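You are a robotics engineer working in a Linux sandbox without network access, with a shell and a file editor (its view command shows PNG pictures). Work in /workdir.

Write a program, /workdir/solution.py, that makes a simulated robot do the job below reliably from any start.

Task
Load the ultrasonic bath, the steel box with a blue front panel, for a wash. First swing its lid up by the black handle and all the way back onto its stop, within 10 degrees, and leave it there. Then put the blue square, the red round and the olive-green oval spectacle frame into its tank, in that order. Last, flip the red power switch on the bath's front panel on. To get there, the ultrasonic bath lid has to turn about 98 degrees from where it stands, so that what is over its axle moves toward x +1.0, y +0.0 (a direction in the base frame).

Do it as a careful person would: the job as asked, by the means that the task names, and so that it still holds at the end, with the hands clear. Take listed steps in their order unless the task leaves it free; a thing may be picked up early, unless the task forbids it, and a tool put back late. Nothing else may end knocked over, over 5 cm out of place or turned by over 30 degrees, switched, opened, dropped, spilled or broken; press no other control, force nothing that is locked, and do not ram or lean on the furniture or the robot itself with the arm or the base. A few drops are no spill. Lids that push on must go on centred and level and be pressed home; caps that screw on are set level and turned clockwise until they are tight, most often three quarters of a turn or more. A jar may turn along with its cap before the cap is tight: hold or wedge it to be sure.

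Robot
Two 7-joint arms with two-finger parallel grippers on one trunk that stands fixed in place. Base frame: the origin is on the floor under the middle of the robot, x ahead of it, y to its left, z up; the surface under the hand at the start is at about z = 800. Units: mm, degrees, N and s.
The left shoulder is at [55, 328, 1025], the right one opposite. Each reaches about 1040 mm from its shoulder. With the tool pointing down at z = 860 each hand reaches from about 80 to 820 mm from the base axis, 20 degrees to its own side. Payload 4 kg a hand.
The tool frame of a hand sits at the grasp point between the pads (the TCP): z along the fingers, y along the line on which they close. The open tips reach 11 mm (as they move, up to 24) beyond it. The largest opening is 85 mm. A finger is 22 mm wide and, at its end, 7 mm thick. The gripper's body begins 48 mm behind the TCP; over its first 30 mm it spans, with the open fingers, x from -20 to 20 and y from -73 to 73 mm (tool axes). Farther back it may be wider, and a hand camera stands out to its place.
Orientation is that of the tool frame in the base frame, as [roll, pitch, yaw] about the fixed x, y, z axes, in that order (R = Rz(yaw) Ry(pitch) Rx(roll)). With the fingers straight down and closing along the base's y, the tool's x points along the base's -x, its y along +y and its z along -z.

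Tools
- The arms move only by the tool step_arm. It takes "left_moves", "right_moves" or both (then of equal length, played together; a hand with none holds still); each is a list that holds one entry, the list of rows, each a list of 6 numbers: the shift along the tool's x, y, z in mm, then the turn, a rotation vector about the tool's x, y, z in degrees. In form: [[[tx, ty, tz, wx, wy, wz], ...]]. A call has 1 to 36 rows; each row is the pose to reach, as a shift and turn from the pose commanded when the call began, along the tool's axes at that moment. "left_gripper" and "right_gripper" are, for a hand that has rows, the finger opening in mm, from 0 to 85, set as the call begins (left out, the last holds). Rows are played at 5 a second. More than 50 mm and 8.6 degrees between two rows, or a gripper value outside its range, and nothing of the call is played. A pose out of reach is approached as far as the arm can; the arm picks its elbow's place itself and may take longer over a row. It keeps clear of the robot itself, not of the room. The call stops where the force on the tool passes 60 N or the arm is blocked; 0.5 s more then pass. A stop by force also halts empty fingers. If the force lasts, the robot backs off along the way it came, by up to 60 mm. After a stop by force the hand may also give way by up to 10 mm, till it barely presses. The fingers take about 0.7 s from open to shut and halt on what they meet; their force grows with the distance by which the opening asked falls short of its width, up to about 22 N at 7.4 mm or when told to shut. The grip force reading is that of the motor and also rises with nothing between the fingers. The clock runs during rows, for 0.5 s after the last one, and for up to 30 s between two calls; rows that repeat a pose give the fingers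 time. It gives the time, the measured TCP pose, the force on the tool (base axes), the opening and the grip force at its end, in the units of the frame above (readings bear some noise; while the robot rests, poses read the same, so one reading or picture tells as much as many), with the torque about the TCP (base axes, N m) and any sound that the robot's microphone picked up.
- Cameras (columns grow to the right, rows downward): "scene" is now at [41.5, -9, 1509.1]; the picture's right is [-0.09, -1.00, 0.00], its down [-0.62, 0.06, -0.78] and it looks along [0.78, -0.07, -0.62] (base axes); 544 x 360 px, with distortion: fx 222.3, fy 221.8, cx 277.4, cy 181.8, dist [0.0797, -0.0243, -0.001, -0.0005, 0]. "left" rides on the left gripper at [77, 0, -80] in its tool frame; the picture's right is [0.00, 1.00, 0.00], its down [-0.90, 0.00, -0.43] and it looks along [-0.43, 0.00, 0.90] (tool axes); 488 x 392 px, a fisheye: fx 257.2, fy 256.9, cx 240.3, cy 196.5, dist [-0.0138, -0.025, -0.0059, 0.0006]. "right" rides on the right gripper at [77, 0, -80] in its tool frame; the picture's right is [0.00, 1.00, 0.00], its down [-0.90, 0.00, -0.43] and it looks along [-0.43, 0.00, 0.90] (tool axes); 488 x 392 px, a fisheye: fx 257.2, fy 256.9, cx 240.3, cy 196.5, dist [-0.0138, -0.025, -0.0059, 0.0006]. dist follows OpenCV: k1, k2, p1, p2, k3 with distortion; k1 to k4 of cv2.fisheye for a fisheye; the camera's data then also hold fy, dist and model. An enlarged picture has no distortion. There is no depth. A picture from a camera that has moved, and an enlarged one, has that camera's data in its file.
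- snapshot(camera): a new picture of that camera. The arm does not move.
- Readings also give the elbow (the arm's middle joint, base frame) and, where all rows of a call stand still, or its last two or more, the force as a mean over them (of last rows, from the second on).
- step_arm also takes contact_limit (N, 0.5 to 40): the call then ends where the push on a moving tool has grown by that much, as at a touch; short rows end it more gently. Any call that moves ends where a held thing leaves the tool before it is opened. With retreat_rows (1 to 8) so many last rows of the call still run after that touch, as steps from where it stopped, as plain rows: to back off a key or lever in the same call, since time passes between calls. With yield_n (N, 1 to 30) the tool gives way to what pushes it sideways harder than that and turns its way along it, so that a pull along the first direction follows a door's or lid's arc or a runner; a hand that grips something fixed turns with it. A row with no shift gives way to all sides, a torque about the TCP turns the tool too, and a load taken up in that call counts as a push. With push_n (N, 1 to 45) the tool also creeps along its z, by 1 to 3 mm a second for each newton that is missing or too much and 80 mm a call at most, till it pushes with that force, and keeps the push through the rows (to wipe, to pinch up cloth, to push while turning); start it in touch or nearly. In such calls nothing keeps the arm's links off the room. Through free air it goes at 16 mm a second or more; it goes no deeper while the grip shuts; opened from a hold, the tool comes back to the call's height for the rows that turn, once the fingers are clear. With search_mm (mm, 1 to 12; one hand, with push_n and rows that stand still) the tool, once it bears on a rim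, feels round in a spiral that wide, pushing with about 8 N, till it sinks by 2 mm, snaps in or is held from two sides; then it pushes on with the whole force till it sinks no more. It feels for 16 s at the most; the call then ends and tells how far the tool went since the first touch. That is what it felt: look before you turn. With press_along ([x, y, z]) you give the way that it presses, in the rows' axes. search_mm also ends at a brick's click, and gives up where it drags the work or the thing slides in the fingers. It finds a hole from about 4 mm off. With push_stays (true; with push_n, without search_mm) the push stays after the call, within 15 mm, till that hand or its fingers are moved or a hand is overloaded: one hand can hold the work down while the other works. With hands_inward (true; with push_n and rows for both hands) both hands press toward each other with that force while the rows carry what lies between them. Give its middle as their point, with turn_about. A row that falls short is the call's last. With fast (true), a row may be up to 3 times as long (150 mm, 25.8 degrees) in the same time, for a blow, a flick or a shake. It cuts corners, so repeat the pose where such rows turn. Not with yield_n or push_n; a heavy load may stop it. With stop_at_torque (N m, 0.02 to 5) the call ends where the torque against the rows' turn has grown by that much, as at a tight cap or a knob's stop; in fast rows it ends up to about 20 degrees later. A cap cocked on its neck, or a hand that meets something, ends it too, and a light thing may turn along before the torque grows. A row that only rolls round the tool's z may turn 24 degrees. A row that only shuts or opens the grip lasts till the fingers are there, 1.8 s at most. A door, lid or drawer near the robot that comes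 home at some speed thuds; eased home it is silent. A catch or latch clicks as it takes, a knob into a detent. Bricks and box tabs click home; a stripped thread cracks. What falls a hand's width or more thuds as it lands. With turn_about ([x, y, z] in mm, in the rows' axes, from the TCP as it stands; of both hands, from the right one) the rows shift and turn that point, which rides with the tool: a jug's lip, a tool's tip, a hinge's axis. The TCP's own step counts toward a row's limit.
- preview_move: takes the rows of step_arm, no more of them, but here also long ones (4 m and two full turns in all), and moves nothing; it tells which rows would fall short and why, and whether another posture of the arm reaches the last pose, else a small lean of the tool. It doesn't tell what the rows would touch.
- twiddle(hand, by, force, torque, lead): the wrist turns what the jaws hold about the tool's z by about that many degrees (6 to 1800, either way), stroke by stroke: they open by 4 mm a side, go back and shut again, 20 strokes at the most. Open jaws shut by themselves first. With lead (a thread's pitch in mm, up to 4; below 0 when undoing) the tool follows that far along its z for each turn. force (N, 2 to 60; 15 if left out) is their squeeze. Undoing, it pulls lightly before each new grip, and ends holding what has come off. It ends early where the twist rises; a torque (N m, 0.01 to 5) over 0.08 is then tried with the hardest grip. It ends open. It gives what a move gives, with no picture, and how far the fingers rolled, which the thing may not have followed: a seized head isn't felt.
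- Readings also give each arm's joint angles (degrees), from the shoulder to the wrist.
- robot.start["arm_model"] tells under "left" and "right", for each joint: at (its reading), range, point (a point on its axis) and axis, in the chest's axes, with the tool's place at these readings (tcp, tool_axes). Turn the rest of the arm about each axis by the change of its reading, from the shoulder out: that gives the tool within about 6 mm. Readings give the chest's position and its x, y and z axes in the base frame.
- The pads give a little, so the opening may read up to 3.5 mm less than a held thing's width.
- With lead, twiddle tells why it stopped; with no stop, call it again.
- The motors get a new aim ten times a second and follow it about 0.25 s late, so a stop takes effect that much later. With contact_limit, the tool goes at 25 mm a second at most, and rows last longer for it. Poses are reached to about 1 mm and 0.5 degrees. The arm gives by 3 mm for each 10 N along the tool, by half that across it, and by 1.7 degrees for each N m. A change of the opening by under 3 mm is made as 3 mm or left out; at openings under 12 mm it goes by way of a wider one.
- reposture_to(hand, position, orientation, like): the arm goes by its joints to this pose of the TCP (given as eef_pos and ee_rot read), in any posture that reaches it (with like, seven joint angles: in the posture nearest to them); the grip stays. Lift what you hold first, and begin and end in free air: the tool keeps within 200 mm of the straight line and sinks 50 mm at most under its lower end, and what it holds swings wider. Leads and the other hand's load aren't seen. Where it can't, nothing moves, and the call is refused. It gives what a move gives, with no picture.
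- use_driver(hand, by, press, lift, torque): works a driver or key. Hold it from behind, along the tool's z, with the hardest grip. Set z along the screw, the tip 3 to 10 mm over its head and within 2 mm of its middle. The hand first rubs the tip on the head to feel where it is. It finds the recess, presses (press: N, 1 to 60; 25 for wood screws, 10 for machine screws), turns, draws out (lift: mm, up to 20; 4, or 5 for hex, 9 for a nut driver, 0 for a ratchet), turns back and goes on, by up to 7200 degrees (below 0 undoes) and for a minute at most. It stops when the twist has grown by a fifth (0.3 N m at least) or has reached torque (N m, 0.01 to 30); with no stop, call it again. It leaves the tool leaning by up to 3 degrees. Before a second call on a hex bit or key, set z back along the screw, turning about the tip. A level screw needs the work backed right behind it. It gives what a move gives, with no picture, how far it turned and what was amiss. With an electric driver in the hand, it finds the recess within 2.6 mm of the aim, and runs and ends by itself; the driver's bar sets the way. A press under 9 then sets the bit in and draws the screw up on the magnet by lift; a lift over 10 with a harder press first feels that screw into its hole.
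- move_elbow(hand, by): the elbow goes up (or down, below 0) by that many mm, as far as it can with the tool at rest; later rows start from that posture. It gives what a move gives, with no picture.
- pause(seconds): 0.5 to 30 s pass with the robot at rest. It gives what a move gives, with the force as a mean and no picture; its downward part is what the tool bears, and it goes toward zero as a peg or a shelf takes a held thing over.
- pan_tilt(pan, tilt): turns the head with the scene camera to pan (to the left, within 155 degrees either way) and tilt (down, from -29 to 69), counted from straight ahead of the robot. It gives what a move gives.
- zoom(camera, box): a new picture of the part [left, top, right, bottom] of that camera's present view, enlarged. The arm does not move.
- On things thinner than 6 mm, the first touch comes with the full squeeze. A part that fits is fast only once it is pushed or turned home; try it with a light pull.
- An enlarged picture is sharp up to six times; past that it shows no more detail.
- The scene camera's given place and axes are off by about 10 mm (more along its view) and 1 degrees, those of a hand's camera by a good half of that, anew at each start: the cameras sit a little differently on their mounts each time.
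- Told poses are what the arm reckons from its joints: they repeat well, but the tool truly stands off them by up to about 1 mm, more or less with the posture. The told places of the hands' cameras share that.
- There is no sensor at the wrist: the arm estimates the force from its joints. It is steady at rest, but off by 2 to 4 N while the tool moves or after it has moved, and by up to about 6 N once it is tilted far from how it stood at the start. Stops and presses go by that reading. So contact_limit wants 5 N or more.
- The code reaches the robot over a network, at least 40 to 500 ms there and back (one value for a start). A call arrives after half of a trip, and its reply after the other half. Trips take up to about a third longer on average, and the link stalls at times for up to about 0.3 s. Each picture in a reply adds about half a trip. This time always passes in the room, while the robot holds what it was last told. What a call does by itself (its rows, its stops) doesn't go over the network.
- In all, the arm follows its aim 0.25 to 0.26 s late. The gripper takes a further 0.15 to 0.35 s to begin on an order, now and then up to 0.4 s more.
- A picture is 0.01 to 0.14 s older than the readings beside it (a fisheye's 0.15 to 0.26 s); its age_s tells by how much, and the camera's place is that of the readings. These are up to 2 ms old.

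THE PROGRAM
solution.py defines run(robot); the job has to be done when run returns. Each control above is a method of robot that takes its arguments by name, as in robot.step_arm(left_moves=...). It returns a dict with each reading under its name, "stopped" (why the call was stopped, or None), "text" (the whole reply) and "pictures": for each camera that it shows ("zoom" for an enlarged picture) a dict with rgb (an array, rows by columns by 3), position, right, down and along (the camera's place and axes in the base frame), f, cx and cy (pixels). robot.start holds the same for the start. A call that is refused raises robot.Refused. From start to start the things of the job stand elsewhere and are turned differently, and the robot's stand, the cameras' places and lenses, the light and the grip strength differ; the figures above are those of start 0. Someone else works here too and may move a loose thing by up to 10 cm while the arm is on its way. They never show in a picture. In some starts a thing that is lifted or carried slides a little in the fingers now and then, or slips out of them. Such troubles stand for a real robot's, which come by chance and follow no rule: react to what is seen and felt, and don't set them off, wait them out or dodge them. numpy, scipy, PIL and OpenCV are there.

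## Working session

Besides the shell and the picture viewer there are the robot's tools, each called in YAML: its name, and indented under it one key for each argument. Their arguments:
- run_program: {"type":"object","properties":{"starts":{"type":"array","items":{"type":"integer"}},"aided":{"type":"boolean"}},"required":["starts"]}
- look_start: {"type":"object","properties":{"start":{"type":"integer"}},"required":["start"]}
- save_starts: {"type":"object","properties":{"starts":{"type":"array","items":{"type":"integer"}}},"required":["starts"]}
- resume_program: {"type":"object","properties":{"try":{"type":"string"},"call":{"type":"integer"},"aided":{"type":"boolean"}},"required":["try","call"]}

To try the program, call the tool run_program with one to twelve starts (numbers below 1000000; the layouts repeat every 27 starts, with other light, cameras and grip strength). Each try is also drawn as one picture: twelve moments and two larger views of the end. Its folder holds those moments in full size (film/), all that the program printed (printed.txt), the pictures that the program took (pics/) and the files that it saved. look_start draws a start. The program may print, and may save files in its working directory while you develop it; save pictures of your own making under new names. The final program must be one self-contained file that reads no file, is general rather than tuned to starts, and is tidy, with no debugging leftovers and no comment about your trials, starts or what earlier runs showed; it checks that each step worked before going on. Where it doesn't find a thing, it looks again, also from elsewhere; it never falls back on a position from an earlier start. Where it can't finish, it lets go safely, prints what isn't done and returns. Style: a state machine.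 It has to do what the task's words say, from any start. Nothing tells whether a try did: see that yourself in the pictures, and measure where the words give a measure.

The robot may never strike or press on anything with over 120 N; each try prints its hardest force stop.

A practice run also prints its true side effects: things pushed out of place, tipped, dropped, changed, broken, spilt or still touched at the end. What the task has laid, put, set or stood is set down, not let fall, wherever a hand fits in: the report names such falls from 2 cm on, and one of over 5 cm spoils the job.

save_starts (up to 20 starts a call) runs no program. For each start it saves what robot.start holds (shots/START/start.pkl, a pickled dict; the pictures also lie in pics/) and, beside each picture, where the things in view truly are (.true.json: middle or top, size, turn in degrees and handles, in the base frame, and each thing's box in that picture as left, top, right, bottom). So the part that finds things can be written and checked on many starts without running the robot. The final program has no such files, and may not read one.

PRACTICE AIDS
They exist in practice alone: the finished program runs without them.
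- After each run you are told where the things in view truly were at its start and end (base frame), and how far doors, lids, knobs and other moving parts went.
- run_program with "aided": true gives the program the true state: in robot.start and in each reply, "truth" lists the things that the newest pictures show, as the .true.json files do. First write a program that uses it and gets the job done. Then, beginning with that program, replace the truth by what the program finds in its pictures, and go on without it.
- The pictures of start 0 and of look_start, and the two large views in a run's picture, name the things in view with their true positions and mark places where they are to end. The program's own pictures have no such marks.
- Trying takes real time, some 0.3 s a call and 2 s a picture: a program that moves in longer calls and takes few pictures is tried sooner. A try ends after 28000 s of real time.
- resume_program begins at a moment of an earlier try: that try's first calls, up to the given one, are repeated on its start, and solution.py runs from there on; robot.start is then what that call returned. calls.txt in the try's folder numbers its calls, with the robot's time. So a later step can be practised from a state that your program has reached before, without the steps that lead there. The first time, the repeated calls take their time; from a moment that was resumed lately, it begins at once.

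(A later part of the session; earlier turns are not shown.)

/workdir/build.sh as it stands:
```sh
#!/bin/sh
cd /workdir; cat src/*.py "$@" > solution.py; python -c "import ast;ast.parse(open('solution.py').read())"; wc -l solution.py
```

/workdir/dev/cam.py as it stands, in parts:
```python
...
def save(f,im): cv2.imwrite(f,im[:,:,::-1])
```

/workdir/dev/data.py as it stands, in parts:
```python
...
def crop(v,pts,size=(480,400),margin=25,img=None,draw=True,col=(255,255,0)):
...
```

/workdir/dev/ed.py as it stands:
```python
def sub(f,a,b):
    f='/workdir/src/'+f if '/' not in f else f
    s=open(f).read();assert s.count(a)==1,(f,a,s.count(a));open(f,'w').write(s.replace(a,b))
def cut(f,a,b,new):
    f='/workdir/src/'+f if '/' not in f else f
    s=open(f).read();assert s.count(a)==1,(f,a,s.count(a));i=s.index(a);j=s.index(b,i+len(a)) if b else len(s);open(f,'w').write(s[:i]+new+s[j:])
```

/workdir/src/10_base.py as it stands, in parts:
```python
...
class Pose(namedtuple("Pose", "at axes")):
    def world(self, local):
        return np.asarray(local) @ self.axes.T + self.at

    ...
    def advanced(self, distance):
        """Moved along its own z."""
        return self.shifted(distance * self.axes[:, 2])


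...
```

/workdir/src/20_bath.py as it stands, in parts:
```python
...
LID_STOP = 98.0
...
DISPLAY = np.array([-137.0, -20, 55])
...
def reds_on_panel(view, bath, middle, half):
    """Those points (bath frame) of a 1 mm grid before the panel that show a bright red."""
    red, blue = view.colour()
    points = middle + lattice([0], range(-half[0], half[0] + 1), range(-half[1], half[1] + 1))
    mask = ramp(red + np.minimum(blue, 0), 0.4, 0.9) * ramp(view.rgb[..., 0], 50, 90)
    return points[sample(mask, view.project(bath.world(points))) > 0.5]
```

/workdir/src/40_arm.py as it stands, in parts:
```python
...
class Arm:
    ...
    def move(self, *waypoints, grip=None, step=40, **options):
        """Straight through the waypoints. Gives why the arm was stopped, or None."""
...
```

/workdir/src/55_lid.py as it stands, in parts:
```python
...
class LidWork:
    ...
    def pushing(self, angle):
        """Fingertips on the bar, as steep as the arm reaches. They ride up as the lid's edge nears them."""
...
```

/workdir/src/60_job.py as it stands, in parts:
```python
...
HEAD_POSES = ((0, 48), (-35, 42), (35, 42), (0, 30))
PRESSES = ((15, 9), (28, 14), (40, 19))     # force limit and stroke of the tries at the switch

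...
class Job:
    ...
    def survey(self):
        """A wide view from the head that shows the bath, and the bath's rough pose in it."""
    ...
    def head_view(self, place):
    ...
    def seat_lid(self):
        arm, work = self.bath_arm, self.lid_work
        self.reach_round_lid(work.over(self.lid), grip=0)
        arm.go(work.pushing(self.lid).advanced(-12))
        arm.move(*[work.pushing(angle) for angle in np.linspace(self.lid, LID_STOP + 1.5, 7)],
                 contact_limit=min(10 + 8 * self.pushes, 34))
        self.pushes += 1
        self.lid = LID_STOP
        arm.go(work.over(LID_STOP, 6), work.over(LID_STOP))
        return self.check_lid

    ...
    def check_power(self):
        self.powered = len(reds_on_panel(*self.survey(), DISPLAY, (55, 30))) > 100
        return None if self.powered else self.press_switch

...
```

View /workdir/runs/015_start50/film.png

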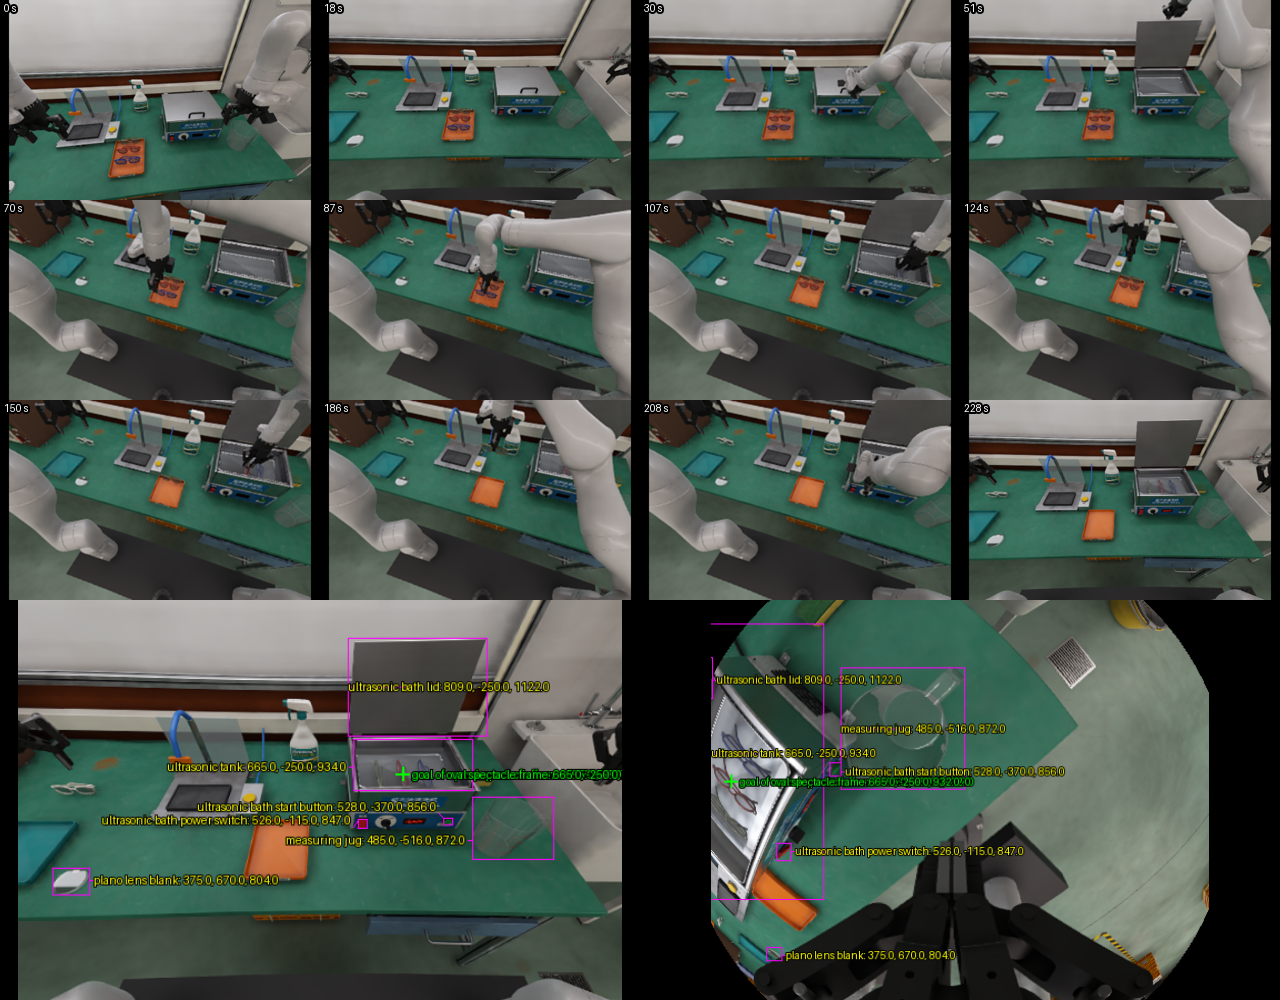

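```bash
cd /workdir && for d in runs/015*; do echo $d; grep -A4 "===== seat_lid" $d/log.txt | tail -n 3 | cut -c1-200; done; echo; sed -n '/===== press_switch/,$p' runs/015_start34/log.txt | cut -c1-220;  sed -n '/===== press_switch/,$p' runs/015_start27/log.txt | cut -c1-220; ls runs/015_start27/pics | tail -4
```

```text
runs/015_start27
20 step_arm right 48.6 [736.2, -108.8, 1267.1] F [-1.4, -1.9, -0.6] w 0.0 q [  9.  32. -27.  40.  23.  70. -11.] elb 1383 []
21 step_arm right 54.2 [850.4, -105.7, 1256.3] F [-4.8, -1.4, 3.2] w 0.0 q [ 12.  48. -25.  17.  24.  67.  -4.] elb 1311 []
22 step_arm right 55.5 [801.6, -119.7, 1300.6] F [0.7, -1.9, -2.2] w 0.0 q [ 10.  39. -26.  24.  23.  69.  -5.] elb 1352 []
runs/015_start30
20 step_arm right 45.3 [721.5, -62.0, 1264.2] F [-1.9, -1.4, 0.0] w 0.0 q [ 10.  34. -37.  39.  32.  71. -15.] elb 1377 []
21 step_arm right 51.5 [844.4, -60.9, 1253.9] F [-2.7, -1.3, 3.6] w 0.0 q [ 12.  47. -34.  23.  33.  62.  -7.] elb 1316 ["stopped in row 7 (right hand): the force on the tool changed by as much as was
22 step_arm right 52.9 [797.2, -76.3, 1299.0] F [-0.8, -2.6, -0.4] w 0.0 q [  9.  38. -35.  33.  31.  61. -10.] elb 1360 []
runs/015_start32
20 step_arm right 47.1 [711.2, -203.0, 1269.6] F [-1.0, 0.4, -1.1] w 0.0 q [  0.  23. -21.  53.  14.  64.  -8.] elb 1414 []
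21 step_arm right 52.1 [800.5, -200.4, 1254.8] F [-2.7, 0.1, -0.4] w 0.0 q [  5.  39. -19.  28.  16.  72.  -4.] elb 1354 ["stopped in row 7 (right hand): the force on the tool changed by as much as wa
22 step_arm right 53.5 [758.8, -208.9, 1308.6] F [-0.1, -0.9, -2.5] w 0.0 q [  5.  35. -19.  25.  15.  80.  -4.] elb 1372 []
runs/015_start34
20 step_arm right 49.2 [729.2, -107.7, 1268.0] F [-0.7, -0.6, -0.1] w 0.0 q [  7.  31. -32.  42.  26.  69. -13.] elb 1386 []
21 step_arm right 55.3 [845.5, -103.5, 1254.1] F [-1.9, -2.0, 1.6] w 0.0 q [ 10.  45. -29.  24.  28.  63.  -6.] elb 1325 ["stopped in row 7 (right hand): the force on the tool changed by as much as wa
22 step_arm right 56.6 [797.5, -118.7, 1302.2] F [0.9, -1.7, 0.2] w 0.0 q [  8.  37. -30.  30.  26.  66.  -8.] elb 1361 []
runs/015_start38
20 step_arm right 47.0 [736.7, -105.1, 1267.1] F [-0.1, -4.0, 1.6] w 0.0 q [  8.  33. -32.  39.  27.  71. -12.] elb 1380 []
21 step_arm right 52.6 [845.4, -104.2, 1252.9] F [-0.6, -4.6, 1.8] w 0.0 q [ 12.  49. -29.  14.  28.  71.  -4.] elb 1305 ["stopped in row 7 (right hand): the force on the tool changed by as much as wa
22 step_arm right 53.9 [801.0, -115.5, 1301.8] F [2.4, -4.4, 0.6] w 0.0 q [ 10.  40. -30.  24.  27.  70.  -6.] elb 1350 []
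runs/015_start39
20 step_arm right 45.3 [713.6, -203.5, 1269.9] F [-1.4, 0.3, -0.9] w 0.0 q [ -1.  23. -23.  52.  15.  64.  -9.] elb 1412 []
21 step_arm right 50.1 [798.8, -200.7, 1255.6] F [-1.6, -2.0, 1.0] w 0.0 q [  4.  38. -20.  28.  17.  72.  -5.] elb 1355 ["stopped in row 7 (right hand): the force on the tool changed by as much as wa
22 step_arm right 51.3 [759.1, -207.7, 1309.3] F [-1.2, -2.3, -0.1] w 0.0 q [  4.  34. -20.  27.  16.  78.  -4.] elb 1376 []
runs/015_start43
20 step_arm right 48.6 [731.6, -106.5, 1265.2] F [-1.6, 1.4, 0.8] w 0.0 q [  8.  32. -31.  41.  26.  70. -12.] elb 1384 []
21 step_arm right 54.6 [844.9, -105.7, 1253.5] F [-3.2, 0.7, 3.2] w 0.0 q [ 10.  45. -29.  24.  27.  63.  -6.] elb 1326 ["stopped in row 7 (right hand): the force on the tool changed by as much as was
22 step_arm right 55.9 [799.5, -119.5, 1302.0] F [-0.6, 1.5, 0.3] w 0.0 q [  8.  38. -29.  29.  25.  66.  -7.] elb 1359 []
runs/015_start50
20 step_arm right 46.5 [746.9, -254.6, 1268.0] F [-4.6, -0.6, 1.1] w 0.0 q [ -0.  27. -15.  46.  11.  66.  -6.] elb 1401 []
21 step_arm right 51.5 [853.5, -251.9, 1258.2] F [-4.5, 2.0, 5.5] w 0.0 q [  4.  46. -12.  14.  12.  74.  -2.] elb 1316 []
22 step_arm right 52.6 [803.4, -258.4, 1303.1] F [-3.2, 0.6, -0.4] w 0.0 q [  2.  37. -13.  24.  11.  73.  -2.] elb 1362 []

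# ===== press_switch
110 step_arm left 236.8 [420.8, 530.2, 1140.8] F [0.9, -1.4, 0.8] w 34.5 q [-38.  14. -12.  73.   3.  93. -18.] elb 1433 []
111 preview_move ['every row is in reach']
112 step_arm right 243.3 [438.4, 33.1, 1063.6] F [1.0, -1.0, 0.7] w 0.0 q [ 24.  26. -57.  96.  65.  73. -10.] elb 1405 []
113 step_arm right 250.3 [437.2, 32.0, 909.5] F [0.9, -1.0, -0.2] w 0.0 q [ 32.  39. -48. 111.  83.  65. -36.] elb 1354 []
114 step_arm right 251.3 [436.7, 33.0, 909.7] F [0.4, -1.1, -0.3] w 0.0 q [ 32.  39. -48. 110.  83.  65. -36.] elb 1354 []
116 snapshot ['taken']
# reds_on_panel  785 pts [-142.   137.4   50.7]
117 step_arm right 254.8 [485.2, 35.1, 869.5] F [0.2, 0.1, 0.9] w 0.0 q [ 29.  46. -44. 108.  90.  62. -36.] elb 1322 []
118 step_arm right 256.4 [502.9, 35.8, 871.2] F [-6.4, -1.7, 3.0] w 0.0 q [ 28.  46. -44. 105.  90.  61. -33.] elb 1320 []
119 step_arm right 257.8 [440.1, 32.8, 908.1] F [0.6, -1.0, 0.4] w 0.0 q [ 32.  39. -47. 110.  84.  64. -36.] elb 1353 ['heard: click']
# ===== check_power
120 step_arm right 263.7 [418.8, -529.1, 1141.3] F [1.5, 0.5, -0.1] w 0.0 q [-47.  15. -25.  73.   6.  93. -22.] elb 1432 []
121 pan_tilt []
122 snapshot ['taken']
# find_bath  [669. -93. 800.] y[  1 100   0] z[  0   0 100]
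# reds_on_panel  0 pts 
# ===== press_switch
123 preview_move ['every row is in reach']
124 step_arm right 271.6 [438.3, 33.3, 1063.8] F [0.7, -1.6, 0.1] w 0.0 q [ 23.  27. -60.  96.  66.  74. -11.] elb 1402 []
125 step_arm right 278.5 [437.1, 32.5, 908.5] F [-0.3, -1.0, 0.6] w 0.0 q [ 31.  40. -49. 110.  84.  66. -36.] elb 1351 []
126 step_arm right 279.4 [437.2, 32.5, 910.3] F [-0.4, -1.0, 0.1] w 0.0 q [ 31.  40. -49. 110.  84.  66. -36.] elb 1352 []
128 snapshot ['taken']
# reds_on_panel  785 pts [-142.   137.3   50.7]
129 step_arm right 282.2 [485.1, 35.3, 869.2] F [-0.1, -1.4, 1.5] w 0.0 q [ 28.  46. -46. 107.  91.  63. -36.] elb 1319 []
130 step_arm right 284.1 [506.1, 36.4, 872.2] F [-11.3, -4.3, 5.4] w 0.0 q [ 27.  47. -45. 105.  91.  62. -33.] elb 1317 ['heard: click']
131 step_arm right 285.4 [441.4, 32.8, 907.2] F [-0.3, -1.7, -0.2] w 0.0 q [ 30.  40. -49. 110.  84.  66. -36.] elb 1349 []
# ===== check_power
132 step_arm right 291.4 [419.3, -530.0, 1141.1] F [1.4, 0.3, 1.1] w 0.0 q [-49.  16. -28.  73.   7.  94. -23.] elb 1431 []
133 pan_tilt []
134 snapshot ['taken']
# find_bath  [669. -93. 800.] y[  1 100   0] z[  0   0 100]
# reds_on_panel  692 pts [-137.   -26.4   51.8]
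# ===== press_switch
111 step_arm left 228.0 [419.3, 530.5, 1139.7] F [-0.2, -1.2, 0.7] w 36.1 q [-24.  13.   8.  74.  -2.  93. -14.] elb 1434 []
112 preview_move ['every row is in reach']
113 step_arm right 234.2 [437.2, 37.0, 1065.7] F [-0.2, -1.3, -1.4] w 0.0 q [ 30.  24. -48.  95.  61.  70.  -8.] elb 1412 []
114 step_arm right 241.2 [438.8, 35.6, 909.2] F [-0.2, 0.2, 0.3] w 0.0 q [ 36.  36. -40. 110.  80.  60. -34.] elb 1366 []
115 step_arm right 242.1 [439.7, 36.9, 907.9] F [-0.8, 0.1, 0.2] w 0.0 q [ 36.  37. -40. 109.  80.  60. -34.] elb 1365 []
117 snapshot ['taken']
# reds_on_panel  842 pts [-142.   135.5   47. ]
118 step_arm right 245.5 [485.7, 37.3, 869.0] F [0.2, -1.1, -0.4] w 0.0 q [ 34.  43. -36. 107.  87.  56. -36.] elb 1336 []
119 step_arm right 247.1 [505.9, 36.9, 870.1] F [-7.4, -2.3, 3.1] w 0.0 q [ 32.  43. -36. 105.  87.  55. -33.] elb 1333 ['heard: click']
120 step_arm right 249.1 [443.3, 35.2, 906.4] F [-1.9, -1.6, 0.3] w 0.0 q [ 36.  37. -39. 110.  80.  59. -35.] elb 1364 []
# ===== check_power
121 step_arm right 255.1 [422.4, -531.1, 1139.0] F [-0.8, -1.3, 0.1] w 0.0 q [-36.  14.  -9.  73.   2.  93. -18.] elb 1433 []
122 pan_tilt []
123 snapshot ['taken']
# find_bath  [696. -94. 800.] y[  0 100   0] z[  0   0 100]
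# reds_on_panel  113 pts [-137.   -30.8   51.9]
142_right.json
142_right.png
149_scene.json
149_scene.png
```

```bash
cd /workdir && python - <<'E'
from PIL import Image
import glob
ims=[]
for d in sorted(glob.glob('runs/015*')):
    f=sorted(glob.glob(d+'/pics/*scene.png'))[-1]
    im=Image.open(f).convert('RGB'); ims.append(im)
W=Image.new('RGB',(4*400,2*400))
for i,im in enumerate(ims):
    W.paste(im.crop((230,60,430,260)).resize((400,400),Image.LANCZOS),((i%4)*400,(i//4)*400))
W.save('pics/disp.png')
E
```

```text
(no output)
```

View /workdir/pics/disp.png

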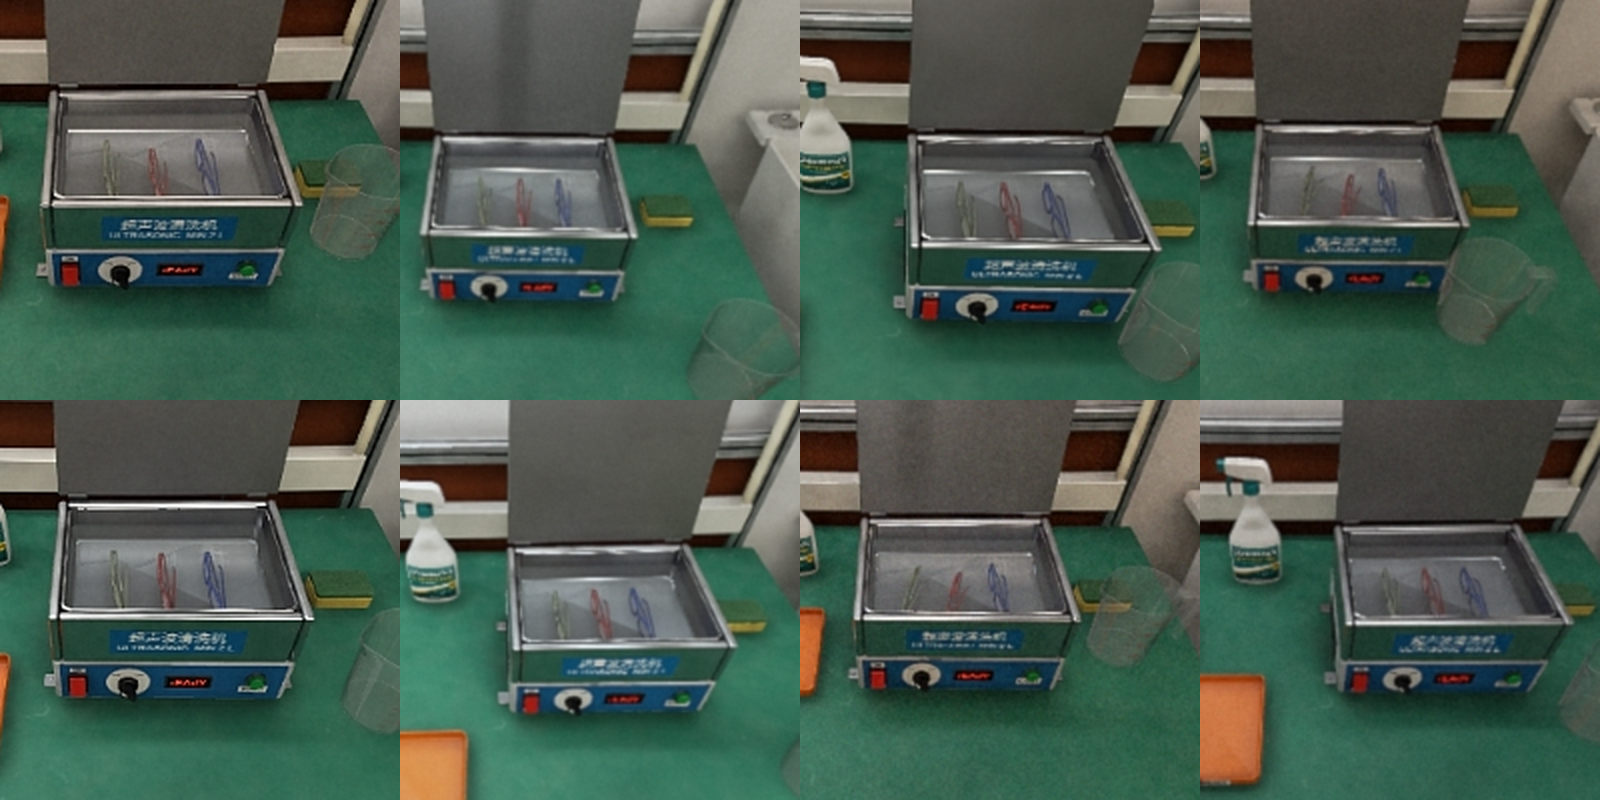

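```bash
cd /workdir/dev && python - <<'E'
from ed import *
sub('60_job.py','''        arm.move(*[work.pushing(angle) for angle in np.linspace(self.lid, LID_STOP + 1.5, 7)],
                 contact_limit=min(10 + 8 * self.pushes, 34))''','''        arc = [work.pushing(angle) for angle in np.linspace(self.lid, LID_STOP, 7)]
        arm.move(*arc, arc[-1].advanced(5), contact_limit=min(10 + 8 * self.pushes, 34))''')
sub('60_job.py','PRESSES = ((15, 9), (28, 14), (40, 19)) ','PRESSES = ((15, 12), (28, 16), (40, 20))')
sub('60_job.py','''        self.powered = len(reds_on_panel(*self.survey(), DISPLAY, (55, 30))) > 100
''','''        _, bath = self.survey()
        self.powered = len(reds_on_panel(self.head_view(bath.world(DISPLAY)), bath, DISPLAY, (55, 30))) > 60
''')
E
cd .. && grep -n PRESSES src/60_job.py && ./build.sh dev/spy.py
```

```text
8:PRESSES = ((15, 12), (28, 16), (40, 20))    # force limit and stroke of the tries at the switch
367:        limit, stroke = PRESSES[min(self.presses, len(PRESSES) - 1)]
1404 solution.py
```

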